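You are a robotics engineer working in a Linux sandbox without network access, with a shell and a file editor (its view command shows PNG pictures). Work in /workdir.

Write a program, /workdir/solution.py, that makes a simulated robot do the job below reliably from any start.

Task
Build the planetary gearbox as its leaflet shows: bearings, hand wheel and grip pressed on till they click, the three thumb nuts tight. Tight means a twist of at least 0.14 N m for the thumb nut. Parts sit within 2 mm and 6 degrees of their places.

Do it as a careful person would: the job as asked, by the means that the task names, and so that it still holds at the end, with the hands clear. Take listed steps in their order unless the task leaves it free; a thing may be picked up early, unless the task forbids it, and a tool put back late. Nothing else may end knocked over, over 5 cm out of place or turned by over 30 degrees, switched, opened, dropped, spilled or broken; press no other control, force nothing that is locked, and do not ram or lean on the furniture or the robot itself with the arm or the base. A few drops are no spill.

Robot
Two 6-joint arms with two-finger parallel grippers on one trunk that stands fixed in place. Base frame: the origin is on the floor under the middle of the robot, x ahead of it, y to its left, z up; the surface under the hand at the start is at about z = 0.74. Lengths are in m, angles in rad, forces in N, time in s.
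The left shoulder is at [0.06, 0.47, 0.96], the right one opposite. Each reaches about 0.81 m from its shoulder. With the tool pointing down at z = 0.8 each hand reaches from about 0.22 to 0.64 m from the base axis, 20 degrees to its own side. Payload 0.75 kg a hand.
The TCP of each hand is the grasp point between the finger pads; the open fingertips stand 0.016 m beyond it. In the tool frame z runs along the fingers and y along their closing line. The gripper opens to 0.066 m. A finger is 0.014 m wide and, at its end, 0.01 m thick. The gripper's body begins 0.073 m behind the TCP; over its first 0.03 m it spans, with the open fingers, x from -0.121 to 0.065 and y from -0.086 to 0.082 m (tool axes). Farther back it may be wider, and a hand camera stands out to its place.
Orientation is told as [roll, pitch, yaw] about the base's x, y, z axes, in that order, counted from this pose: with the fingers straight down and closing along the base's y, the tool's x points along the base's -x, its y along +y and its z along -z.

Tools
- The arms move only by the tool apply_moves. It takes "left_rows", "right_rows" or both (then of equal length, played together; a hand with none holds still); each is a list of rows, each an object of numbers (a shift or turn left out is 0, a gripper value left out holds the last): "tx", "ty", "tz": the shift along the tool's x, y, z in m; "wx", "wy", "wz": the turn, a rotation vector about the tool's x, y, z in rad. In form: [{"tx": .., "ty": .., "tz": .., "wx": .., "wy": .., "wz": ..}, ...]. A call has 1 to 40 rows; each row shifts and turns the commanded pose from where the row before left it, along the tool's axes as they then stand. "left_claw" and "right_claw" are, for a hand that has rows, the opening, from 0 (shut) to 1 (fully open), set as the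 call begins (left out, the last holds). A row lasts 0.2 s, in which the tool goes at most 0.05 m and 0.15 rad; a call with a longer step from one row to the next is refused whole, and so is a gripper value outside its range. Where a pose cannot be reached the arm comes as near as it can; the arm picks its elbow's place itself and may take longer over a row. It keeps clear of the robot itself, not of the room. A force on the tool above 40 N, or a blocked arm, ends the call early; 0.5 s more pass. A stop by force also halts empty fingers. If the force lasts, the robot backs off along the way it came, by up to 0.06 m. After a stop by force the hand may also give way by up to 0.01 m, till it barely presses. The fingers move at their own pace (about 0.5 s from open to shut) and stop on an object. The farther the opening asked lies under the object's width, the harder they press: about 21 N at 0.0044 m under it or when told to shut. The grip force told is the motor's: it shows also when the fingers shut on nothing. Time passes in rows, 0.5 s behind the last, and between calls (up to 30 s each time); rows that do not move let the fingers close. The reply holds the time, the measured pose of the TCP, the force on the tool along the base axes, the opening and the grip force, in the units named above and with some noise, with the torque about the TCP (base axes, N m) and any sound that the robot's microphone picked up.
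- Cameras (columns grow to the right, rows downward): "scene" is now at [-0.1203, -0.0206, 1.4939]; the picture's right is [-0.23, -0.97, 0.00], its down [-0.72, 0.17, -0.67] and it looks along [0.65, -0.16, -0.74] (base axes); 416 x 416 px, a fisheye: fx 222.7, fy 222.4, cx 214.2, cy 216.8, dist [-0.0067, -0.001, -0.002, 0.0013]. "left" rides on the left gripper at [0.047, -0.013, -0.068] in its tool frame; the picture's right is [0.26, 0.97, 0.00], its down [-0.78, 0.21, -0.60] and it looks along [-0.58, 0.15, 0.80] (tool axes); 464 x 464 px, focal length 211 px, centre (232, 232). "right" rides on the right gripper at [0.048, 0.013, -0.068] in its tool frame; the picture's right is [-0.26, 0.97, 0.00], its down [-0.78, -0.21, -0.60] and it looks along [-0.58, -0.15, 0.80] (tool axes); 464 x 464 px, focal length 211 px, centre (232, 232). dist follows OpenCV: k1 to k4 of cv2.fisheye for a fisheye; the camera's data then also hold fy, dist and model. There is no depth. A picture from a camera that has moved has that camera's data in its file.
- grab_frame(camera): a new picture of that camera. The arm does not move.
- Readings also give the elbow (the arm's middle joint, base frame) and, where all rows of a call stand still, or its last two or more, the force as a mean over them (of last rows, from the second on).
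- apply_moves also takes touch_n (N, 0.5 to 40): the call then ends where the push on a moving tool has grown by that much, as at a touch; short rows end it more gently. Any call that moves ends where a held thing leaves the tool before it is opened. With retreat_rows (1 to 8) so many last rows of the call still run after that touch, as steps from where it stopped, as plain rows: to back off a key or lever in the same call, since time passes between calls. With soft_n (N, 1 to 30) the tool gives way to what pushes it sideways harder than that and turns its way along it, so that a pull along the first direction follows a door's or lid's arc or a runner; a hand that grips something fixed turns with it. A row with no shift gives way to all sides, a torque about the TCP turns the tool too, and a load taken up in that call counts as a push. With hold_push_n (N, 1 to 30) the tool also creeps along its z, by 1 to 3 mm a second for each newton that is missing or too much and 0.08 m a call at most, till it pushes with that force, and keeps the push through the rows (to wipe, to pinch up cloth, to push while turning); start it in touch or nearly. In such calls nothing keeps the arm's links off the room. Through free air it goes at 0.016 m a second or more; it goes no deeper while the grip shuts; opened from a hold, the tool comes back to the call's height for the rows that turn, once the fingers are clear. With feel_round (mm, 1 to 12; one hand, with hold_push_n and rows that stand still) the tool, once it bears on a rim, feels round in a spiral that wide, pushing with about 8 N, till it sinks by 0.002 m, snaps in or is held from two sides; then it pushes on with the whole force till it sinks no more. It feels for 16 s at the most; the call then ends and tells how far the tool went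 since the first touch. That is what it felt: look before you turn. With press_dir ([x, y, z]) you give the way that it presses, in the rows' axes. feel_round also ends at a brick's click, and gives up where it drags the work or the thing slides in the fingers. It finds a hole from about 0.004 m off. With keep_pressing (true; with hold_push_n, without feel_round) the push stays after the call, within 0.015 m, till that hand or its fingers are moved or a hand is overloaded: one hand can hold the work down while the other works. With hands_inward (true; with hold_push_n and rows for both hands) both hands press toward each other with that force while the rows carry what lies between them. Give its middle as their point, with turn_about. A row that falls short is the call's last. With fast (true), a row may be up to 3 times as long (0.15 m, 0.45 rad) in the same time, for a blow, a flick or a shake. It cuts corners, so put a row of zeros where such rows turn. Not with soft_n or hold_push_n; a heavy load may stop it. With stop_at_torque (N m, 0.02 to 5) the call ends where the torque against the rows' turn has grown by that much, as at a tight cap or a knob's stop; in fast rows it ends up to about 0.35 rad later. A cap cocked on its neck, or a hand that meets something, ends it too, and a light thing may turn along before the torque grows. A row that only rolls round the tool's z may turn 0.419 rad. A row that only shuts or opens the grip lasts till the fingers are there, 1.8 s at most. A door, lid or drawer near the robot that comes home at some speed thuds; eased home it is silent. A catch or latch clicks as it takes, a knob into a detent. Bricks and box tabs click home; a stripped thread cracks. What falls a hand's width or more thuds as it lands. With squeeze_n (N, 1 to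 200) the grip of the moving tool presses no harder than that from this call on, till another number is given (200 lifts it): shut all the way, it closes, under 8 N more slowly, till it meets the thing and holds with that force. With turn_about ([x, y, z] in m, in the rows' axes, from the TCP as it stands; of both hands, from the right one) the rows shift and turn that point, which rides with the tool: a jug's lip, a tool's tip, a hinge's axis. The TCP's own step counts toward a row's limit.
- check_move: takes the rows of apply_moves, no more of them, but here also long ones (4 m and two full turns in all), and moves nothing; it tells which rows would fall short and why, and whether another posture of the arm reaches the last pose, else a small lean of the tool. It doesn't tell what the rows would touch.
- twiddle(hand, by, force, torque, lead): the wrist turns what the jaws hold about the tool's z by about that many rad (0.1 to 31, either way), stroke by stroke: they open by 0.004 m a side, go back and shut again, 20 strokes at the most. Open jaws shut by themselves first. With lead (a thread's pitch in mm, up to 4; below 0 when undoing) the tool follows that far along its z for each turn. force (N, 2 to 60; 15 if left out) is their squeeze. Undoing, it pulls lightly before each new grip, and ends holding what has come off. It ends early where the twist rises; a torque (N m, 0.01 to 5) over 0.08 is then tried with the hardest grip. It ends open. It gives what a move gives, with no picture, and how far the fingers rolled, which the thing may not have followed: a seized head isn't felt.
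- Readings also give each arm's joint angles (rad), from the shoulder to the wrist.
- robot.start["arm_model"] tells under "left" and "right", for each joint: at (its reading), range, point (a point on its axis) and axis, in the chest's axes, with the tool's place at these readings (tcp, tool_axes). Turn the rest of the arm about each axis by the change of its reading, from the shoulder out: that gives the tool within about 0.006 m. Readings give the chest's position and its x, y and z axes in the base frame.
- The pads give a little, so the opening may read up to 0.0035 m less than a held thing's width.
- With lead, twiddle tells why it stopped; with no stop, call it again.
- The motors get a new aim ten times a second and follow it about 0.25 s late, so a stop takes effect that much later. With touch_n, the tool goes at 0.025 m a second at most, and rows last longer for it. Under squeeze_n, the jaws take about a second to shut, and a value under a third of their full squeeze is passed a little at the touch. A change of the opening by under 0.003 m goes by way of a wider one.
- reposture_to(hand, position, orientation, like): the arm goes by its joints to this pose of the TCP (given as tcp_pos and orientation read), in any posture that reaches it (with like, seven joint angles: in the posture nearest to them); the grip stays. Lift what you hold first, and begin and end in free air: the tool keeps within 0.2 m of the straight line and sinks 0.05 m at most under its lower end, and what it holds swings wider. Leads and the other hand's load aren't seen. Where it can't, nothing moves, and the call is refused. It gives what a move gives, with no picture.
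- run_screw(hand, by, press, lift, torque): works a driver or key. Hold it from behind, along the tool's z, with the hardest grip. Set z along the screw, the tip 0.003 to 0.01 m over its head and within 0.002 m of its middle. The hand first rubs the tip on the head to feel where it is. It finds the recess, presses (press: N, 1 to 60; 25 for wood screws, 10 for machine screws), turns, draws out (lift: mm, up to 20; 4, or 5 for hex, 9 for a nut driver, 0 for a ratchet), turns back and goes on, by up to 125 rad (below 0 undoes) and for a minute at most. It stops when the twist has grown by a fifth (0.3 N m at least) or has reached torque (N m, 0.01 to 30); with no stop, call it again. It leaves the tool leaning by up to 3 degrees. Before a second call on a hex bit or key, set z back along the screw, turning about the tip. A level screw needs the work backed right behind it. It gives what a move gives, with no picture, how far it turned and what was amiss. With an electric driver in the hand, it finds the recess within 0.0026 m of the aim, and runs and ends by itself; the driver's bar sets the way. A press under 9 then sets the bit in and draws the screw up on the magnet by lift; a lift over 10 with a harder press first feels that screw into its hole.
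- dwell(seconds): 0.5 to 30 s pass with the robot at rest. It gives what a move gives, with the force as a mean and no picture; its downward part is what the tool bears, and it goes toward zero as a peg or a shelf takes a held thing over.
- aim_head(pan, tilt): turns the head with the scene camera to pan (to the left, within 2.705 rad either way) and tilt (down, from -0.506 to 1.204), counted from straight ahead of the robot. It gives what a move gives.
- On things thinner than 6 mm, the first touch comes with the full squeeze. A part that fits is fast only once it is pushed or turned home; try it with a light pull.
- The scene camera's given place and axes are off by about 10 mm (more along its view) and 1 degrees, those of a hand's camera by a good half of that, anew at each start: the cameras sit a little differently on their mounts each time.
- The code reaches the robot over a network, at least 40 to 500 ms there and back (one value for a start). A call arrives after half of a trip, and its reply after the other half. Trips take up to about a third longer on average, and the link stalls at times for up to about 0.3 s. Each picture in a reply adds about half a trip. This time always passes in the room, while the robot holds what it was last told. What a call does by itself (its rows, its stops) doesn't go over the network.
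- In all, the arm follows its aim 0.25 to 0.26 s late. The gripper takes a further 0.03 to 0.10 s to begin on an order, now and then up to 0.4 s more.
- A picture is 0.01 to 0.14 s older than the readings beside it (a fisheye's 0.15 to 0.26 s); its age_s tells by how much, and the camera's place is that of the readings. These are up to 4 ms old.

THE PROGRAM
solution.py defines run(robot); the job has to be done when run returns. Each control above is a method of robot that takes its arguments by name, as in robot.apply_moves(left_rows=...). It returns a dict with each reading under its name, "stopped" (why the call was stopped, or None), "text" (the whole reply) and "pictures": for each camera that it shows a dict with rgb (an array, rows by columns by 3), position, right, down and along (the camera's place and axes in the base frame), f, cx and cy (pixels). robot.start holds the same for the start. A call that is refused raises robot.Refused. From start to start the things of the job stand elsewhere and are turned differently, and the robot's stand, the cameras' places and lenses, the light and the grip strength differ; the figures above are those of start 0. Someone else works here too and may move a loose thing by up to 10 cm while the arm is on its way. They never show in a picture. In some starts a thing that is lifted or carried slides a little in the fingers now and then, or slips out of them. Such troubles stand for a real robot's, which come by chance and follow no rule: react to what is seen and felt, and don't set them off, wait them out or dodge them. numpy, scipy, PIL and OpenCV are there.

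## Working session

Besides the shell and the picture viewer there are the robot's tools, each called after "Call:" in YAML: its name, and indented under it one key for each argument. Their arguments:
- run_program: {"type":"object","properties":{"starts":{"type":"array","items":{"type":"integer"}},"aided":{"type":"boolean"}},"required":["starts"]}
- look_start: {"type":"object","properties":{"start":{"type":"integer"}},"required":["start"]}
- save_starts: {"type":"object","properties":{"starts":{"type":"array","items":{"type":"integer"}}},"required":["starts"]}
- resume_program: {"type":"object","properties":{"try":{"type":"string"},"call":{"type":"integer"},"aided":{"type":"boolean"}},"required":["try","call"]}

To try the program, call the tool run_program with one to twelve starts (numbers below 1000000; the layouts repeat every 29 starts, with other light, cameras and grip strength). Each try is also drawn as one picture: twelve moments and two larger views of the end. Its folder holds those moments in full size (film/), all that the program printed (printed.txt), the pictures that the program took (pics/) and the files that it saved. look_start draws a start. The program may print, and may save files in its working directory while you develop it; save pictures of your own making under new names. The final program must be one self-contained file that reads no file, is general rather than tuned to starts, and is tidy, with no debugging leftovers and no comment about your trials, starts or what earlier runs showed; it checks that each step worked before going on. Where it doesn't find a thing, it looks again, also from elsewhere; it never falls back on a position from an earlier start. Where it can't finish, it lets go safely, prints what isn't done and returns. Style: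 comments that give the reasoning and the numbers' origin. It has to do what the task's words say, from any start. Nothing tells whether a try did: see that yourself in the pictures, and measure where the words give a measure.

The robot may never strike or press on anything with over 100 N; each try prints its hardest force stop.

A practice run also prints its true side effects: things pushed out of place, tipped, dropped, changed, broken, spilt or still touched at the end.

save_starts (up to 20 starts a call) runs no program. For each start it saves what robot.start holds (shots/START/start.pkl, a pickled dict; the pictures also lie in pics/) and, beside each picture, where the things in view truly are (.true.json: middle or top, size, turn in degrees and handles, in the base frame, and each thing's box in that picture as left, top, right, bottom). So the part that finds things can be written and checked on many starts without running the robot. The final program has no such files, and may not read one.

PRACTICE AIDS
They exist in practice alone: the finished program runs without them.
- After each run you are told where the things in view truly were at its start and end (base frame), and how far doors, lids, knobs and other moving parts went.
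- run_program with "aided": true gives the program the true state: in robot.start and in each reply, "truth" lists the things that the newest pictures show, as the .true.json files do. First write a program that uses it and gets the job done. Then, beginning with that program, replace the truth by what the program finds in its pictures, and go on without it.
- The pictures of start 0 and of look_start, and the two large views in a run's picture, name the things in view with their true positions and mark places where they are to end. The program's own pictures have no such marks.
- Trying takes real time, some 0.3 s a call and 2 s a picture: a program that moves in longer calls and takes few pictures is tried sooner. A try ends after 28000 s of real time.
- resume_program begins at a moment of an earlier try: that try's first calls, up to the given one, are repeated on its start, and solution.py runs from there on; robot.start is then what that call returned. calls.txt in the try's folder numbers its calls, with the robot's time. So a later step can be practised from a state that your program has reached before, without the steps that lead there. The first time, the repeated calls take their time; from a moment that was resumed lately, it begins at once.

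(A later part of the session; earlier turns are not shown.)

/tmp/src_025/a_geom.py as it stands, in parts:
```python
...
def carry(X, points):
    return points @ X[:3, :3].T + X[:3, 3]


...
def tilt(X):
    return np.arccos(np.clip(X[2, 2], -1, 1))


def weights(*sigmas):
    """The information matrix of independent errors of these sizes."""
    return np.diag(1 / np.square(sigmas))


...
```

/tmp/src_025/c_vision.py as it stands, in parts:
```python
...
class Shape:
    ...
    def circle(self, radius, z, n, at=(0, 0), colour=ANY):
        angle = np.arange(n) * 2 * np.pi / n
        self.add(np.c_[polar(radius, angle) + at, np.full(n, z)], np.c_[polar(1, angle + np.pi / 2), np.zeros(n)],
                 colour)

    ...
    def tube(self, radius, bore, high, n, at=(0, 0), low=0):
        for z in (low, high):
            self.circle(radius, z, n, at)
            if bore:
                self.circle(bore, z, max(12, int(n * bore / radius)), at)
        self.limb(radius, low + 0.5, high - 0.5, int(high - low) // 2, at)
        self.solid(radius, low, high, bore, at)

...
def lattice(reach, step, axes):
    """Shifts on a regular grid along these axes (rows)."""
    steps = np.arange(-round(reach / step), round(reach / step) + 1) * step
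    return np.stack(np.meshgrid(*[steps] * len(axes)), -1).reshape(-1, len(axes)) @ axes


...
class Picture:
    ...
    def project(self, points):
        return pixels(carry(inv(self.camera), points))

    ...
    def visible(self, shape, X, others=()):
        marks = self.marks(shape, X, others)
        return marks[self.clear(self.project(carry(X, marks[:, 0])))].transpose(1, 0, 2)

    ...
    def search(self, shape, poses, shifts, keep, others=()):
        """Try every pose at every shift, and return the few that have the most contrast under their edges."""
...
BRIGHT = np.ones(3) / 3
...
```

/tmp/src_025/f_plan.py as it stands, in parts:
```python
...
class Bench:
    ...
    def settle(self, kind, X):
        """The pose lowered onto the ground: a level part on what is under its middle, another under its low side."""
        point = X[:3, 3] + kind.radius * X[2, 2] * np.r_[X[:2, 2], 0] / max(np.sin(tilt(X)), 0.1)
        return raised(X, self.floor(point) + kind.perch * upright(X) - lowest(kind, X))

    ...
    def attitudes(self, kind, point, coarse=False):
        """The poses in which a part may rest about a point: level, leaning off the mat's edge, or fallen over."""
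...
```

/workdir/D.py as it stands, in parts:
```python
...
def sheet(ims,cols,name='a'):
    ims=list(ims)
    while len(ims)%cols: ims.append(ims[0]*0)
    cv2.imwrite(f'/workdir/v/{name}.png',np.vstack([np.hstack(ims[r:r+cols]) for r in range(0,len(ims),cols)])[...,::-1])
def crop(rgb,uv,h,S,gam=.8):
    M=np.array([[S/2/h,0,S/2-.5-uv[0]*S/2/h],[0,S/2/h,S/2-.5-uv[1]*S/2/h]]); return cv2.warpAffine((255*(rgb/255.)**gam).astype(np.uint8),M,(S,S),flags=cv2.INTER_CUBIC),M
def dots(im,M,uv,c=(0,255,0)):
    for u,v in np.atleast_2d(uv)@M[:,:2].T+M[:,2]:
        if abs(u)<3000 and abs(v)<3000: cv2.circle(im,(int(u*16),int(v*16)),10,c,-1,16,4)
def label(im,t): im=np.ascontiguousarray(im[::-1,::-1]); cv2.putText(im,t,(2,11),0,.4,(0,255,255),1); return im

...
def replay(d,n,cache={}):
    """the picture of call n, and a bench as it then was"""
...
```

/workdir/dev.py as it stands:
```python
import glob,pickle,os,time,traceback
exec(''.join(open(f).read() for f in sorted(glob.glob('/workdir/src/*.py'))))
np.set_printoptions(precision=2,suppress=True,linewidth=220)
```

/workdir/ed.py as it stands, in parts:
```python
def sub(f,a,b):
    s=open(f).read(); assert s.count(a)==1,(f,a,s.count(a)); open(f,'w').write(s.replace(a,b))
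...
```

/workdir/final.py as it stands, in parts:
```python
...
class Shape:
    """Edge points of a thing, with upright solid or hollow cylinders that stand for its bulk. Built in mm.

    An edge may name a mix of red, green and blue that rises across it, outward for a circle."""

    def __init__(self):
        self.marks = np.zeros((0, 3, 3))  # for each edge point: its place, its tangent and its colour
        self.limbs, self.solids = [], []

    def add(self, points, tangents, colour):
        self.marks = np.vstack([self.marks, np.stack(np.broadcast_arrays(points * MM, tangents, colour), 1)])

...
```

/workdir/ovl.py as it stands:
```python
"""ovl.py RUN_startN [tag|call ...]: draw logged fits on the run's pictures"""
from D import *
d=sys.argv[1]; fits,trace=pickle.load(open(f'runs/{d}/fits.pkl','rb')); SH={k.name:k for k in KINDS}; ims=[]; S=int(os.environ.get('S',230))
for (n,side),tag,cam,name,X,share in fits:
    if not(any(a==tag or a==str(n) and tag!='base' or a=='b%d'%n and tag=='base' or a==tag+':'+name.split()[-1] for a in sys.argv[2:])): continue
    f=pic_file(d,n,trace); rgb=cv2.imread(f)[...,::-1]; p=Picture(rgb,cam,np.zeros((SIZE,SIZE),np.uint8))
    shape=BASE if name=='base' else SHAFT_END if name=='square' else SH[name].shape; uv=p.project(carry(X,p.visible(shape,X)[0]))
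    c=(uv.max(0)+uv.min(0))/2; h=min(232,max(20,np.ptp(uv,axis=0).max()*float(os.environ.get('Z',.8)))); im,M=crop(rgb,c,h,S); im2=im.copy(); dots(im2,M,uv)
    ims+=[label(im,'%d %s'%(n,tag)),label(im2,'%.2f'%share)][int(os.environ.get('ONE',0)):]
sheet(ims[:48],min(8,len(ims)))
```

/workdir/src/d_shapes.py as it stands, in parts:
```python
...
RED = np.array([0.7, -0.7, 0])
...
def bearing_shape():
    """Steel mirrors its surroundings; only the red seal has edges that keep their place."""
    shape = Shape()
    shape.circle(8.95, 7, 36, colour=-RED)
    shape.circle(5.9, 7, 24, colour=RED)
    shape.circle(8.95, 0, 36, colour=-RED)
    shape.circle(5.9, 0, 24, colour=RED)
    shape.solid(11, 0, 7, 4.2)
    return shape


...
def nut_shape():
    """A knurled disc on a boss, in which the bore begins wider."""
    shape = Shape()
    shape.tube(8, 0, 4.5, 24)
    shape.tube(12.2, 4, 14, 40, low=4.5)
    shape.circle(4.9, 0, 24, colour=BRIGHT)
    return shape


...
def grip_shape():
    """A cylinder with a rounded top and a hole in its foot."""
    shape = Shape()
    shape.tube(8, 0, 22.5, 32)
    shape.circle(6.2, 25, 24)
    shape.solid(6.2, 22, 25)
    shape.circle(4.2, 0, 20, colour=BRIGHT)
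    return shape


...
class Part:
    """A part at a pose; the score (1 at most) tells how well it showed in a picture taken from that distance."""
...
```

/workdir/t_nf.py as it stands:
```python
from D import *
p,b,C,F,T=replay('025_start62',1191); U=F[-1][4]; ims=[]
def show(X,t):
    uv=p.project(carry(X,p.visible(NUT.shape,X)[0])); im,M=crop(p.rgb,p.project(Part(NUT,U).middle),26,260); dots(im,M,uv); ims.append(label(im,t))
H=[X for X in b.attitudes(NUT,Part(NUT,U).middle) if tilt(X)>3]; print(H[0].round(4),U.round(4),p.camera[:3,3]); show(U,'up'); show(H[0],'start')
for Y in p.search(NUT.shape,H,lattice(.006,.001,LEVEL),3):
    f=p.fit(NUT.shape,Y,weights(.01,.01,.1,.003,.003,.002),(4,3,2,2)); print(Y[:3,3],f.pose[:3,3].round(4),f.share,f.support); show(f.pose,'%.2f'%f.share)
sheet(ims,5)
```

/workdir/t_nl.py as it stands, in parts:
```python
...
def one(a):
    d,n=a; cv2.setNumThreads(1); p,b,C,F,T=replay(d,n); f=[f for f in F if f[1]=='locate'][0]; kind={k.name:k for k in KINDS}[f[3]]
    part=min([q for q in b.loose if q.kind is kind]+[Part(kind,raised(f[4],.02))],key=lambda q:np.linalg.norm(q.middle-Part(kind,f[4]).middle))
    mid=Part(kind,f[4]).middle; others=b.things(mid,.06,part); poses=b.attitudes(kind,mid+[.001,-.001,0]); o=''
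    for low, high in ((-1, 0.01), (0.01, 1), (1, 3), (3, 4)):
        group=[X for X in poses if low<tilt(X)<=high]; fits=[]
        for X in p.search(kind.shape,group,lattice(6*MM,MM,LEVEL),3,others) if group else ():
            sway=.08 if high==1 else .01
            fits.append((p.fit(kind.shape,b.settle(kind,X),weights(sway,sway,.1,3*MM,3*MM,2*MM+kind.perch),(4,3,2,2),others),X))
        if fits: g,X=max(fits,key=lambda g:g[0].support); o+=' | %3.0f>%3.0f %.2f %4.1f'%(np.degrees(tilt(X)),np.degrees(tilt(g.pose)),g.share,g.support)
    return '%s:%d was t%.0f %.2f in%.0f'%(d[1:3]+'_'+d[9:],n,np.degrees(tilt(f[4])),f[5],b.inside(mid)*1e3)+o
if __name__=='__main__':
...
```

```bash
cd /workdir && cat harness.py D.py ed.py; python3 t_nf.py
```

```text
"""Development wrapper: runs src/*.py with a log (out.txt) and the fits drawn later by ovl.py (fits.pkl)."""
import os
os.environ['OMP_NUM_THREADS']='1'; os.environ['OPENBLAS_NUM_THREADS']='1'
from dev import *
import dev,sys,resource
cv2.setNumThreads(1)
TK={'sun gear':SUN,'planet gear':PLANET,'ball bearing':BEARING,'ring gear':RING,'spacer':SPACER,'three-armed carrier':CARRIER,'thumb nut':NUT,'hand wheel':WHEEL,'crank grip':GRIP}
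mm=lambda v:(np.asarray(v)*1e3).round(1)
class S: n=0; t=0; truth=None; fits=[]; job=None; pic=None; depth=0; trace=[]; tn=0; limit=1e9; cam=None; ctx={}; wall=time.time()
def log(*a): print('%4d %6.1f'%(S.n,S.t),' '*S.depth,*a)
_call=Link.call
def call(s,name,**k):
    r=_call(s,name,**k); S.n+=1; S.t=r.get('time',S.t)
    if r.get('truth'): S.truth=r['truth']; S.tn=S.n
    S.trace.append((name,{a:b for a,b in k.items() if 'rows' not in a},{a:b for a,b in r.items() if a not in('pictures','arm_model','text')}))
    if name=='grab_frame': S.pic=(S.n,k['camera'])
    extra=[l for l in r['text'].split('\n') if not l.startswith(('left_','right_','time','chest','head ','stops so','left joints','right joints','stopped in'))]
    if name!='grab_frame' and (r['stopped'] or extra): log('!',(r['stopped'] or '').replace('; the commanded pose is now the measured one','').replace('stopped in ','')[:90],str(extra)[:200])
    return r
Link.call=call
def true(kind,p):
    if not S.truth or S.tn!=S.n: return ''
    t=min([t for t in S.truth if TK.get(t['name']) is kind],key=lambda t:np.linalg.norm(np.array(t['centre'])-p),default=None)
    if t is None or np.linalg.norm(np.subtract(t['centre'],p))>.06: return 'T(-)'
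    b=[u for u in S.truth if u['name']=='gearbox base']
    rel=np.subtract(t['centre'],b[0]['centre']) if b else [9,9,9]; r=np.hypot(*rel[:2])*1e3
    return 'T(%d,%d %sf%.0f y%d t%d)'%(*mm(t['centre'][:2]),'r%.0f '%r if r<90 else '',(t['centre'][2]-t['size'][2]/2-MAT)*1e3,t['yaw'],t['tilt'])
def keep(tag,picture,name,fit): S.fits.append((S.pic,tag,picture.camera,name,fit.pose,fit.share))
_look=Arm.look
def look(a):
    p=_look(a); j=S.job; b=j.bench
    S.ctx[S.n]=dict(side=a.side,camera=p.camera,mount=a.mount,tool=a.tool,width=a.width,base=b.base,mat=b.mat,held=j.held and (j.held.kind.name,j.held.pose),fitted=[(q.kind.name,q.pose) for q in b.fitted],loose=[(q.kind.name,q.pose,q.score) for q in b.loose]); return p
Arm.look=look
def wrapm(name,after=None,before=None,owner=None):
    owner=owner or Job; f=getattr(owner,name)
    def g(*a,**k):
        if before: log(name,before(*a,**k)); S.depth+=1
        c=time.process_time()
        try: r=f(*a,**k)
        finally:
            if before: S.depth-=1
        if after:
            m=after(r,*a,**k); c=time.process_time()-c
            if m is not None: log(name,'>',m,'cpu%.1f'%c if c>3 else '')
        return r
    setattr(owner,name,g)
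deg=lambda x:round(float(np.degrees(x)),1)
def a_held(f,j,p,first=False): keep('held',p,j.held.kind.name,f); X=j.arm.tool@j.held.pose; return '%s t%.1f f%.1f sh%.2f %s%s'%(mm(j.held.pose[:3,3]),deg(tilt(X)),(X[2,3]-MAT)*1e3,f.share,'w%.1f '%(j.arm.width*1e3)*first,true(j.held.kind,X[:3,3]))
def a_base(f,j,p,seat=None):
    keep('base',p,'base',f); d=gap(j.bench.base,getattr(S,'B',j.bench.base)); S.B=j.bench.base
    return '%s %.1f sh%.2f'%(mm(d[3:]),deg(d[2]),f.share) if f.share<.55 or np.linalg.norm(d[3:])>.003 or abs(d[2])>.03 else None
def a_loose(f,j,p,part): keep('loose',p,part.kind.name,f); return '%s t%.0f sh%.2f'%(mm(part.pose[:3,3]),deg(tilt(f.pose)),f.share)
def a_locate(f,p,part,b): keep('locate',p,part.kind.name,f); return '%s t%.0f sh%.2f sc%.2f %s'%(mm(f.pose[:3,3]),deg(tilt(f.pose)),f.share,part.score,true(part.kind,part.middle))
def a_sight(f,j,p,seat): keep('sight',p,seat.kind.name,f); return '%s t%.1f y%.0f sh%.2f %s'%(mm((f.pose-j.bench.place(seat))[:3,3]),deg(tilt(f.pose)),deg(heading(f.pose[:,0])),f.share,true(seat.kind,f.pose[:3,3]))
wrapm('see_held',a_held); wrapm('see_base',a_base); wrapm('see_loose',a_loose); wrapm('locate',a_locate,owner=dev); wrapm('sight',a_sight)
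def b_build(j,s):
    dump()
    if S.t>S.limit: raise GiveUp('time limit')
    return '=========== %s  cpu %.0f rss %d wall %.0f'%(s.kind.name,time.process_time(),resource.getrusage(0).ru_maxrss//1024,time.time()-S.wall)
wrapm('build',None,b_build)
wrapm('plan',lambda r,j,p,s:'%s lean%.2f z%.1f'%(r[0].side,lean(r[1]),(r[1][2,3]-MAT)*1e3))
wrapm('line_up',lambda r,j,s,X:'%s lean%.2f q2 %.2f'%(mm(j.offset(s)),lean(r),j.arm.joints[2]))
wrapm('passes',lambda r,j,s,h,p,f,l:'%s gate%.0f %s F%+.1f'%(r,h*1e3,mm(j.offset(s)),j.arm.push-f))
wrapm('twist',lambda r,j,a:'%.2f %s'%(r,[t[2][j.arm.side+'_ft_torque'][2] for t in S.trace[max(i for i,t in enumerate(S.trace) if t[1].get("squeeze_n")==200)+1:]]))
for m in('set_down','recover','search'): wrapm(m,None,lambda *a:'')
wrapm('poise',lambda r,a,X,an:'%s %s bias %s'%(r,mm((a.tool-X)[:3,3]),mm(a.bias)),owner=Arm); wrapm('drawing',lambda r,b,a:str(mm(r)),owner=Bench); wrapm('draw_base',lambda r,j:'%s %.0f'%(mm(j.bench.base[:2,3]),deg(heading(j.bench.base[:,0]))))
wrapm('tamp',lambda r,j,s,p,f:'%d N felt %.1f'%(f,r*1e3))
wrapm('take_bearings',lambda r,j,lap:'base %s %.0f, %d loose: %s'%(mm(j.bench.base[:2,3]),deg(heading(j.bench.base[:,0])),len(j.bench.loose),' '.join('%s:%s'%(k.name[:4],','.join('%d'%min(99,p.score*100) for p in j.bench.loose if p.kind is k)) for k in KINDS)))
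def probe(j,tag):
    a=j.arm; T=a.link.reply[a.side+'_ft_torque'][2]; Fz=a.link.reply[a.side+'_ft_force'][2]
    if not tag.startswith('stroke'): a.look()
    log(tag,'z%.1f'%((a.tool[2,3]-MAT)*1e3),'q5 %.2f'%a.joints[5],'w%.1f'%(a.width*1e3),'Tz',T,'Fz',Fz,true(NUT,a.tool[:3,3]),[(*mm(t['centre'][:2]).astype(int).tolist(),t['yaw']) for t in S.truth or [] if t['name']=='gearbox base'])
Job.probe=probe
_init=Job.__init__
def init(j,robot): S.job=j; _init(j,robot)
Job.__init__=init
def dump(): pickle.dump((S.fits,S.trace),open('fits.pkl','wb')); pickle.dump(S.ctx,open('ctx.pkl','wb'))
def main(robot,seats=None):
    st=dict(robot.start); st['pictures']={k:{a:b for a,b in v.items() if a!='rgb'} for k,v in st['pictures'].items()}; pickle.dump(st,open('start.pkl','wb'))
    sys.stdout=open('out.txt','w',buffering=1)
    if seats: dev.leaflet=seats
    try: dev.run(robot)
    except Exception: print(traceback.format_exc()[-1500:])
    log('end cpu %.0f wall %.0f'%(time.process_time(),time.time()-S.wall)); dump(); sys.stdout=sys.__stdout__
from exp2 import *
class Fake:
    def __init__(s,side,c): 
        s.a=Arm.__new__(Arm); Chain.__init__(s.a,side); s.a.side=side; s.a.offsets,s.a.sag,s.a.mount=c
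def load(n,run='019'):
    shots,trace,T,cal=pickle.load(open(f'/workdir/runs/{run}_start{n}/log.pkl','rb')); A={k:Fake(k,c).a for k,c in zip(('left','right'),cal)}
    for s in shots: s['arm']=A[s['side']]; s['pic']=lambda s=s:s['arm'].picture(s['rgb'],s['q'],s['width'])
    return shots,T,A
NS=[1,3,4,5,6,9,10,12,14,15,17,19]
def sheet(ims,cols,name='a'):
    ims=list(ims)
    while len(ims)%cols: ims.append(ims[0]*0)
    cv2.imwrite(f'/workdir/v/{name}.png',np.vstack([np.hstack(ims[r:r+cols]) for r in range(0,len(ims),cols)])[...,::-1])
def crop(rgb,uv,h,S,gam=.8):
    M=np.array([[S/2/h,0,S/2-.5-uv[0]*S/2/h],[0,S/2/h,S/2-.5-uv[1]*S/2/h]]); return cv2.warpAffine((255*(rgb/255.)**gam).astype(np.uint8),M,(S,S),flags=cv2.INTER_CUBIC),M
def dots(im,M,uv,c=(0,255,0)):
    for u,v in np.atleast_2d(uv)@M[:,:2].T+M[:,2]:
        if abs(u)<3000 and abs(v)<3000: cv2.circle(im,(int(u*16),int(v*16)),10,c,-1,16,4)
def label(im,t): im=np.ascontiguousarray(im[::-1,::-1]); cv2.putText(im,t,(2,11),0,.4,(0,255,255),1); return im

_P={}
def pic_file(d,n,trace):
    if d not in _P: _P[d]=dict(zip([i+1 for i,t in enumerate(trace) if t[0]=='grab_frame'],sorted((f for f in glob.glob(f'runs/{d}/pics/*.png') if '/000_' not in f),key=lambda f:int(f.split('/')[-1].split('_')[0]))))
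    return _P[d][n]
def replay(d,n,cache={}):
    """the picture of call n, and a bench as it then was"""
    if d not in cache: cache[d]=pickle.load(open(f'runs/{d}/fits.pkl','rb')),pickle.load(open(f'runs/{d}/ctx.pkl','rb'))
    (fits,trace),ctx=cache[d]; C=ctx[n]; SH={k.name:k for k in KINDS}; b=Bench(); b.base=C['base']; b.lay_out(C['mat'])
    for nm,X in C['fitted']: b.add(Part(SH[nm],X))
    b.loose=[Part(SH[nm],X,s) for nm,X,s in C['loose']]
    p=Picture(cv2.imread(pic_file(d,n,trace))[...,::-1].copy(),C['camera'],finger_mask(C['mount'],C['width']))
    return p,b,C,[f for f in fits if f[0][0]==n],trace[n-1][2].get('truth')
def sub(f,a,b):
    s=open(f).read(); assert s.count(a)==1,(f,a,s.count(a)); open(f,'w').write(s.replace(a,b))
def between(f,a,b,new):
    s=open(f).read(); i=s.index(a); j=s.index(b,i); open(f,'w').write(s[:i]+new+s[j:])
A,B,C,D,E,F,G,H=['/workdir/src/'+x for x in('a_geom.py','b_arm.py','c_vision.py','d_shapes.py','e_calib.py','f_plan.py','g_find.py','h_job.py')]
[[-1.    0.    0.    0.35]
 [ 0.    1.    0.    0.44]
 [-0.    0.   -1.    0.75]
 [ 0.    0.    0.    1.  ]] [[ 1.    0.   -0.    0.35]
 [-0.    1.   -0.    0.44]
 [ 0.    0.    1.    0.74]
 [ 0.    0.    0.    1.  ]] [0.31 0.41 0.91]
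[0.34 0.44 0.75] [0.34 0.44 0.75] 0.3113207547169811 -3.501427070428507
[0.35 0.44 0.75] [0.35 0.44 0.75] 0.34285714285714286 -2.4904262330134177
[0.35 0.44 0.75] [0.35 0.44 0.75] 0.3333333333333333 -1.996878002784738
```

```bash
cd /workdir && PYTHONPATH=. python3 - <<'E'
from ed import *
sub(D,'''    shape.circle(8.95, 0, 36, colour=-RED)
    shape.circle(5.9, 0, 24, colour=RED)''','''    shape.circle(8.95, 0, 36, colour=RED)
    shape.circle(5.9, 0, 24, colour=-RED)''')
sub(D,'shape.circle(4.9, 0, 24, colour=BRIGHT)','shape.circle(4.9, 0, 24, colour=-BRIGHT)')
sub(D,'shape.circle(4.2, 0, 20, colour=BRIGHT)','shape.circle(4.2, 0, 20, colour=-BRIGHT)')
sub(C,'''An edge may name a mix of red, green and blue that rises across it, outward for a circle."""''','''An edge may name a mix of red, green and blue that rises across it: outward for a circle that is seen from above,
    inward for one seen from below."""''')
E
python3 t_nf.py
```

```text
[[-1.    0.    0.    0.35]
 [ 0.    1.    0.    0.44]
 [-0.    0.   -1.    0.75]
 [ 0.    0.    0.    1.  ]] [[ 1.    0.   -0.    0.35]
 [-0.    1.   -0.    0.44]
 [ 0.    0.    1.    0.74]
 [ 0.    0.    0.    1.  ]] [0.31 0.41 0.91]
[0.35 0.44 0.75] [0.35 0.44 0.75] 0.7714285714285715 40.61874754820326
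[0.35 0.44 0.75] [0.35 0.44 0.75] 0.3482142857142857 1.042900335286566
[0.34 0.44 0.75] [0.34 0.44 0.75] 0.4368932038834951 6.174899093799213
```

View /workdir/v/a.png

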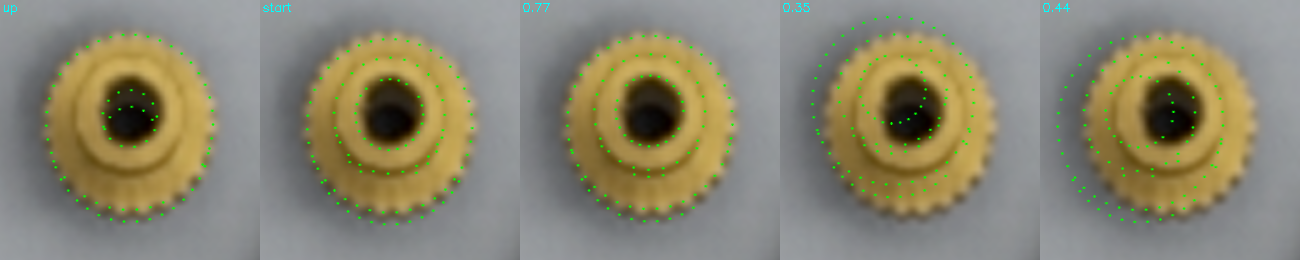

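```bash
cd /workdir && timeout 500 python3 t_nl.py 'thumb nut' 025 2>&1 | cut -c1-150
```

```text
25_20:717 was t15 0.93 in-9 |   0>  1 0.74 28.9 |  26> 14 0.88 33.7 |  90> 90 0.40  5.0 | 180>179 0.44 13.4
25_20:828 was t0 0.84 in2 |   0>  0 0.82 34.7 |  15>  9 0.86 36.1 |  90> 91 0.58 15.6 | 180>179 0.55 22.8
25_20:917 was t0 0.92 in45 |   0>  0 0.93 44.2 |  40> 18 0.93 41.8 |  90> 90 0.48 12.8 | 180>180 0.57 27.5
25_21:885 was t1 0.85 in6 |   0>  1 0.83 32.9 |  15>  8 0.90 32.2 |  90> 90 0.46  6.5 | 180>180 0.55 19.2
25_21:985 was t0 0.85 in-20 |   0>  0 0.85 32.1 |  40> 39 0.67 19.1 |  90> 90 0.59 16.4 | 180>180 0.51 15.2
25_21:1008 was t0 0.81 in152 |   0>  0 0.81 26.5 |  40> 42 0.69 20.1 |  90> 90 0.45  6.7 | 180>180 0.51 14.7
25_21:1101 was t90 0.77 in-17 |   0>  0 0.45  7.5 |  40> 42 0.56 14.5 |  90> 91 0.81 32.0 | 180>180 0.45  9.2
25_21:1123 was t90 0.95 in154 |   0>  0 0.42  4.2 |  40> 40 0.52  7.2 |  90> 90 0.95 26.5 | 180>180 0.42  3.9
25_21:1145 was t0 0.81 in79 |   0>  0 0.81 30.4 |  40> 18 0.90 30.8 |  90> 90 0.47  8.2 | 180>180 0.48 13.1
25_23:680 was t32 0.67 in111 |   0>  1 0.84 36.3 |  40> 31 0.75 34.4 |  90> 90 0.41  4.4 | 180>180 0.59 28.4
25_23:706 was t0 0.81 in150 |   0>  0 0.82 33.8 |  40> 16 0.83 31.7 |  90> 90 0.54 15.2 | 180>180 0.50 18.2
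25_23:802 was t49 0.83 in-10 |   0>  1 0.57 15.2 |  44> 50 0.83 33.1 |  90> 90 0.35  2.3 | 180>180 0.49 15.4
25_23:824 was t0 0.85 in75 |   0>  0 0.85 35.5 |  40> 16 1.00 41.2 |  90> 91 0.49 11.2 | 180>180 0.58 24.7
25_23:970 was t0 0.86 in120 |   0>  0 0.88 40.8 |  40> 17 0.97 44.7 |  90> 90 0.51 13.7 | 180>180 0.56 26.4
25_24:797 was t0 0.84 in15 |   0>  0 0.84 40.8 |  40> 18 0.98 42.1 |  90> 91 0.51 13.9 | 180>180 0.53 24.0
25_24:917 was t0 0.84 in50 |   0>  0 0.85 32.9 |  40> 19 0.84 27.4 |  90> 90 0.48  8.7 | 180>180 0.55 20.0
25_24:951 was t0 0.91 in104 |   0>  0 0.88 44.0 |  40> 21 0.92 40.6 |  90> 90 0.54 17.3 | 180>179 0.59 30.1
25_24:1123 was t0 0.81 in50 |   0>  0 0.80 29.9 |  40> 21 0.82 27.9 |  90> 90 0.46  8.5 | 180>180 0.51 16.1
25_25:640 was t16 0.94 in44 |   0>  1 0.86 38.0 |  40> 17 0.95 41.1 |  90> 90 0.49 10.2 | 180>179 0.57 25.7
25_25:748 was t0 0.83 in110 |   0>  0 0.83 32.2 |  40> 17 0.95 34.9 |  90> 90 0.48  9.7 | 180>180 0.52 18.1
25_25:907 was t0 0.90 in-28 |   0>  0 0.90 39.5 |  40> 17 0.93 37.1 |  90> 90 0.44  7.7 | 180>180 0.57 26.0
25_26:688 was t16 0.94 in27 |   0>  0 0.88 38.6 |  40> 39 0.53 16.2 |  90> 90 0.49 11.6 | 180>179 0.51 20.9
25_26:803 was t91 0.78 in-12 |   0>  0 0.49  8.4 |  40> 43 0.59 17.8 |  90> 91 0.80 31.6 | 180>180 0.49 16.2
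25_26:825 was t1 0.82 in27 |   0>  1 0.82 39.7 |  40> 16 0.97 42.8 |  90> 91 0.43  8.9 | 180>179 0.48 23.1
25_26:924 was t90 0.91 in159 |   0>  0 0.44  8.2 |  40> 41 0.57 11.0 |  90> 90 0.91 29.7 | 180>180 0.46  8.5
25_26:949 was t0 0.81 in101 |   0>  0 0.81 32.3 |  40> 16 0.94 38.2 |  90> 90 0.62 17.0 | 180>180 0.58 22.9
25_27:705 was t16 0.95 in10 |   0>  1 0.79 30.7 |  40> 17 0.95 37.2 |  90> 90 0.44  6.0 | 180>179 0.50 17.4
25_27:817 was t16 0.95 in7 |   0>  0 0.80 33.1 |  40> 15 1.00 38.3 |  90> 90 0.49  9.6 | 180>179 0.55 19.7
25_27:912 was t0 0.91 in70 |   0>  0 0.89 37.5 |  40> 17 0.94 41.2 |  90> 90 0.47 11.8 | 180>180 0.55 24.1
25_28:657 was t0 0.90 in101 |   0>  0 0.89 42.4 |  40> 16 0.92 38.1 |  90> 90 0.45 10.8 | 180>180 0.53 24.0
25_28:768 was t0 0.88 in45 |   0>  0 0.84 36.8 |  40> 16 0.98 40.1 |  90> 90 0.49 10.6 | 180>180 0.53 23.4
25_28:782 was t1 0.80 in8 |   0>  1 0.79 34.3 |  40> 16 0.90 37.6 |  90> 90 0.45  9.0 | 180>180 0.47 17.6
25_28:939 was t0 0.84 in63 |   0>  0 0.84 42.2 |  40> 17 0.92 41.3 |  90> 90 0.43 10.7 | 180>180 0.50 22.7
25_62:890 was t16 0.98 in2 |   0>  1 0.81 34.2 |  40> 16 0.95 39.9 |  90> 90 0.40  5.6 | 180>179 0.48 19.6
25_62:908 was t0 0.82 in17 |   0>  0 0.81 38.9 |  40> 32 0.65 21.9 |  90> 90 0.49 13.2 | 180>180 0.52 24.7
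25_62:997 was t18 1.00 in31 |   0>  1 0.82 40.9 |  40> 18 1.00 47.2 |  90> 90 0.41  8.9 | 180>179 0.47 23.3
25_62:1015 was t17 1.00 in28 |   0>  1 0.78 38.2 |  40> 38 0.55 18.0 |  90> 90 0.45 11.3 | 180>179 0.45 20.2
25_62:1191 was t0 0.83 in-28 |   0>  0 0.82 28.9 |  40> 32 0.65 21.3 |  90> 90 0.54 11.8 | 180>180 0.77 40.6
25_63:653 was t0 0.87 in108 |   0>  0 0.85 38.5 |  40> 37 0.57 22.5 |  90> 90 0.47 11.7 | 180>180 0.59 31.0
25_63:746 was t1 0.81 in11 |   0>  0 0.83 42.0 |  40> 16 0.95 44.3 |  90> 90 0.47 12.7 | 180>179 0.61 33.8
25_63:845 was t0 0.85 in115 |   0>  0 0.84 42.6 |  40> 16 0.92 43.4 |  90> 90 0.54 17.4 | 180>179 0.58 32.6
25_73:749 was t34 0.82 in-8 |   0>  0 0.59 18.3 |  40> 34 0.82 29.3 |  90> 90 0.36  2.2 | 180>180 0.41  8.1
25_73:770 was t0 0.88 in61 |   0>  0 0.88 43.1 |  40> 17 1.00 42.9 |  90> 90 0.51 13.8 | 180>180 0.55 25.9
25_73:868 was t16 0.97 in-7 |   0>  1 0.81 30.9 |  36> 15 1.00 37.8 |  90> 90 0.35  3.8 | 180>179 0.50 16.6
25_73:972 was t0 0.89 in94 |   0>  0 0.89 40.8 |  40> 17 0.97 41.5 |  90> 90 0.48 12.0 | 180>180 0.54 24.3
```

```bash
cd /workdir && timeout 300 python3 t_nl.py 'grip' 025 2>&1 | cut -c1-150
```

```text
25_20:1091 was t0 0.73 in15 |   0>  0 0.72 31.7 |  90> 90 0.50  9.5 | 180>180 0.72 31.0
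25_23:1172 was t0 0.63 in78 |   0>  0 0.62 23.2 |  90> 90 0.29  1.6 | 180>180 0.66 24.1
25_24:1292 was t90 0.76 in9 |   0>  1 0.45 10.6 |  90> 90 0.78 25.4 | 180>179 0.51 13.3
25_24:1319 was t0 0.62 in14 |   0>  0 0.64 26.0 |  90> 90 0.43  8.0 | 180>180 0.64 25.3
25_25:1132 was t0 0.77 in-23 |   0>  0 0.75 32.0 |  90> 90 0.51 14.2 | 180>180 0.71 28.2
25_25:1157 was t0 0.66 in55 |   0>  1 0.66 26.9 |  90> 90 0.41  5.2 | 180>179 0.67 26.6
25_26:1146 was t0 0.66 in81 |   0>  0 0.64 25.3 |  90> 90 0.41  7.7 | 180>180 0.71 26.4
25_27:1083 was t1 0.82 in2 |   0>  1 0.80 30.6 |  26>  2 0.84 31.6 |  90> 90 0.58 13.3 | 180>179 0.79 30.0
25_28:1125 was t0 0.68 in89 |   0>  0 0.68 27.5 |  90> 90 0.42  4.3 | 180>180 0.72 28.1
25_63:1080 was t90 0.78 in8 |   0>  0 0.51 16.3 |  90> 90 0.75 28.7 | 180>179 0.55 18.2
25_63:1103 was t90 0.78 in8 |   0>  0 0.60 22.2 |  90> 90 0.78 30.1 | 180>180 0.43 11.4
25_63:1114 was t0 0.66 in1 |   0>  0 0.65 26.2 |  15>  2 0.53 17.8 |  90> 90 0.32  2.0 | 180>180 0.68 26.7
25_73:1166 was t90 0.77 in12 |   0>  0 0.45 11.7 |  90> 90 0.75 25.4 | 180>180 0.52 14.6
25_73:1191 was t90 0.79 in11 |   0>  0 0.46  9.6 |  90> 90 0.77 21.2 | 180>180 0.46  9.5
25_73:1195 was t90 0.67 in11 |   0>  0 0.42  8.1 |  90> 89 0.64 21.1 | 180>180 0.45  9.9
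25_73:1219 was t90 0.69 in12 |   0>  0 0.49 13.7 |  90> 90 0.73 28.1 | 180>180 0.40  6.2
25_73:1223 was t90 0.77 in11 |   0>  0 0.44 11.1 |  90> 90 0.75 26.5 | 180>180 0.53 14.2
25_73:1227 was t1 0.69 in-23 |   0>  1 0.69 27.3 |  90> 89 0.62 17.7 | 180>179 0.66 26.0
25_73:1291 was t1 0.74 in-21 |   0>  1 0.74 29.4 |  90> 90 0.59 18.2 | 180>179 0.73 29.8
```

```bash
cd /workdir && cat > t_nm.py <<'E'
from D import *
ims=[]
for d,n in (('025_start24',797),('025_start62',997),('025_start73',770),('025_start28',768),('025_start26',825)):
    p,b,C,F,T=replay(d,n); U=[f for f in F if f[1]=='locate'][0][4]; mid=Part(NUT,U).middle
    poses=b.attitudes(NUT,mid)
    for grp,sw in (([X for X in poses if tilt(X)<.01],.01),([X for X in poses if .01<tilt(X)<1],.08)):
        f=max((p.fit(NUT.shape,b.settle(NUT,X),weights(sw,sw,.1,.003,.003,.002),(4,3,2,2)) for X in p.search(NUT.shape,grp,lattice(.006,.001,LEVEL),3)),key=lambda f:f.support)
        X=f.pose; uv=p.project(carry(X,p.visible(NUT.shape,X)[0])); im,M=crop(p.rgb,p.project(mid),24,300); dots(im,M,uv); ims.append(label(im,'t%.0f %.2f'%(np.degrees(tilt(X)),f.share)))
sheet(ims[::2]+ims[1::2],5)
E
python3 t_nm.py
```

```text
(no output)
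```

View /workdir/v/a.png

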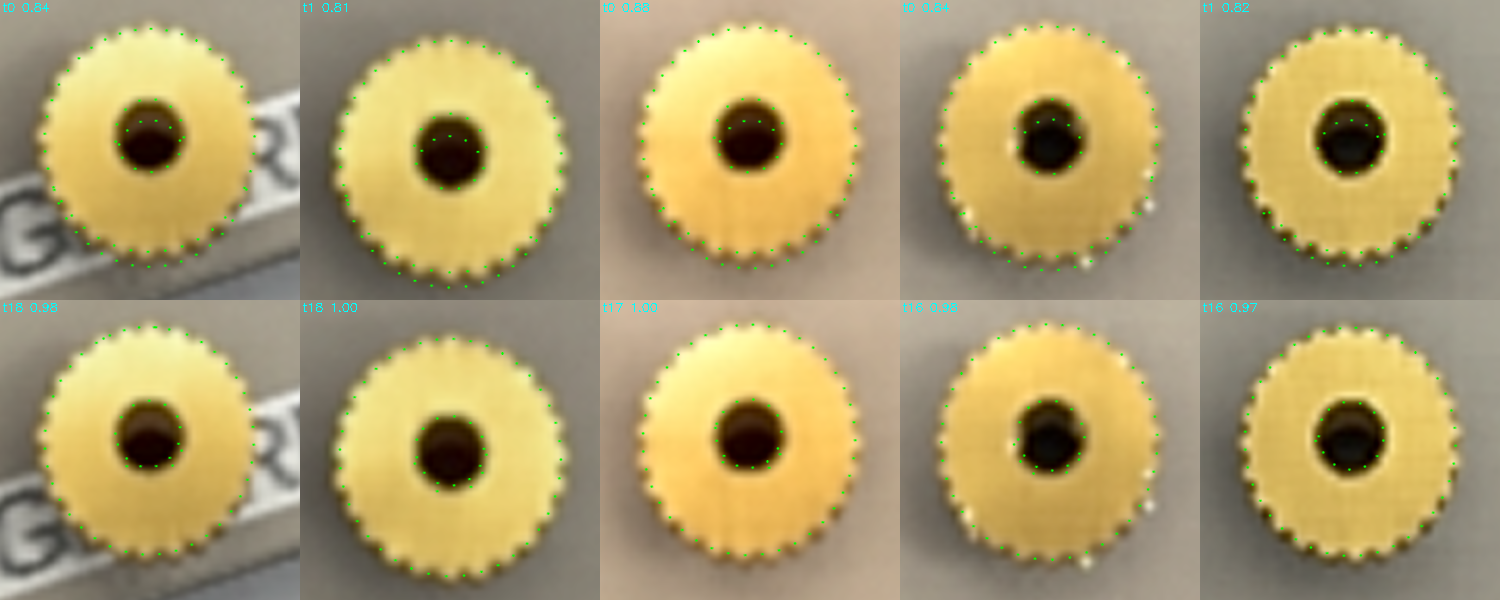

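```bash
cd /workdir && PYTHONPATH=. python3 - <<'E'
from ed import *
sub(D,'''    shape.tube(12.2, 4, 14, 40, low=4.5)
''','''    shape.tube(12.2, 0, 14, 40, low=4.5)
    shape.circle(4, 14, 18)
''')
E
timeout 500 python3 t_nl.py 'thumb nut' 025 2>&1 | cut -c1-150 | awk '{print $1,$3,$5,$8,$9,$10,$13,$14,$15,$16,$(NF-6),$(NF-5),$(NF-1),$NF}' | head -50
```

```text
25_20:717 t15 in-9 1 0.79 33.2 15 0.95 37.8 | 90 0.39 0.44 13.4
25_20:828 t0 in2 0 0.88 40.1 9 0.92 41.1 | 91 0.56 0.55 22.8
25_20:917 t0 in45 0 0.96 46.6 19 1.00 45.4 | 90 0.43 0.57 27.5
25_21:885 t1 in6 1 0.89 36.2 16 0.98 39.8 | 90 0.46 0.55 19.2
25_21:985 t0 in-20 0 0.87 34.0 39 0.66 19.5 | 90 0.61 0.51 15.2
25_21:1008 t0 in152 0 0.84 28.9 18 0.84 27.1 | 90 0.46 0.51 14.7
25_21:1101 t90 in-17 0 0.52 13.4 41 0.61 18.0 | 90 0.77 0.45 9.2
25_21:1123 t90 in154 0 0.44 5.6 49 0.57 10.5 | 90 0.95 0.42 3.9
25_21:1145 t0 in79 1 0.83 31.5 18 0.94 33.3 | 90 0.45 0.48 13.1
25_23:680 t32 in111 0 0.87 39.5 32 0.79 38.9 | 90 0.35 0.59 28.4
25_23:706 t0 in150 0 0.85 35.1 17 0.92 37.4 | 90 0.53 0.50 18.2
25_23:802 t49 in-10 1 0.57 15.6 49 0.81 33.5 | 90 0.35 0.49 15.4
25_23:824 t0 in75 0 0.92 41.0 27 0.82 35.6 | 90 0.53 0.58 24.7
25_23:970 t0 in120 0 0.93 44.5 19 0.98 45.1 | 90 0.51 0.56 26.4
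25_24:797 t0 in15 0 0.90 44.1 17 0.95 43.5 | 91 0.51 0.53 24.0
25_24:917 t0 in50 0 0.88 36.8 20 0.77 27.1 | 90 0.51 0.55 20.0
25_24:951 t0 in104 0 0.96 48.4 23 0.89 39.5 | 90 0.57 0.59 30.1
25_24:1123 t0 in50 0 0.86 33.5 22 0.70 26.2 | 90 0.46 0.51 16.1
25_25:640 t16 in44 1 0.92 43.4 17 1.00 43.7 | 90 0.47 0.57 25.7
25_25:748 t0 in110 0 0.87 37.1 17 0.85 32.9 | 91 0.51 0.52 18.1
25_25:907 t0 in-28 0 0.96 43.3 18 1.00 41.8 | 90 0.44 0.57 26.0
25_26:688 t16 in27 0 0.93 43.2 16 1.00 44.7 | 90 0.47 0.51 20.9
25_26:803 t91 in-12 0 0.46 10.7 44 0.49 13.6 | 91 0.78 0.49 16.2
25_26:825 t1 in27 1 0.87 42.9 18 1.00 50.1 | 90 0.49 0.48 23.1
25_26:924 t90 in159 0 0.45 6.0 42 0.51 11.9 | 90 0.92 0.46 8.5
25_26:949 t0 in101 0 0.89 37.5 18 0.92 36.3 | 90 0.59 0.58 22.9
25_27:705 t16 in10 1 0.85 36.0 17 0.98 37.9 | 90 0.41 0.50 17.4
25_27:817 t16 in7 0 0.87 37.8 18 0.99 42.2 | 90 0.46 0.55 19.7
25_27:912 t0 in70 0 0.92 41.3 17 1.00 41.7 | 90 0.52 0.55 24.1
25_28:657 t0 in101 0 0.90 42.7 17 0.98 42.6 | 90 0.41 0.53 24.0
25_28:768 t0 in45 0 0.86 40.5 17 0.97 41.1 | 90 0.49 0.53 23.4
25_28:782 t1 in8 0 0.84 37.2 17 0.94 42.1 | 90 0.51 0.47 17.6
25_28:939 t0 in63 0 0.91 46.8 22 0.86 42.0 | 91 0.44 0.50 22.7
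25_62:890 t16 in2 1 0.86 37.0 16 1.00 42.3 | 90 0.40 0.48 19.6
25_62:908 t0 in17 0 0.86 43.2 19 1.00 46.2 | 90 0.49 0.52 24.7
25_62:997 t18 in31 1 0.88 46.5 20 1.00 50.7 | 90 0.43 0.47 23.3
25_62:1015 t17 in28 1 0.86 42.4 18 1.00 48.9 | 90 0.48 0.45 20.2
25_62:1191 t0 in-28 0 0.82 30.9 33 0.66 22.3 | 90 0.56 0.77 40.6
25_63:653 t0 in108 0 0.94 47.8 37 0.56 22.6 | 90 0.49 0.59 31.0
25_63:746 t1 in11 0 0.92 48.1 29 0.81 44.6 | 90 0.42 0.61 33.8
25_63:845 t0 in115 0 0.91 48.7 29 0.79 40.6 | 90 0.52 0.58 32.6
25_73:749 t34 in-8 0 0.55 14.5 32 0.91 32.6 | 90 0.38 0.41 8.1
25_73:770 t0 in61 0 0.91 45.8 19 1.00 42.9 | 90 0.46 0.55 25.9
25_73:868 t16 in-7 1 0.86 34.0 19 0.98 38.6 | 90 0.35 0.50 16.6
25_73:972 t0 in94 0 0.95 45.2 19 0.98 43.6 | 90 0.45 0.54 24.3
```

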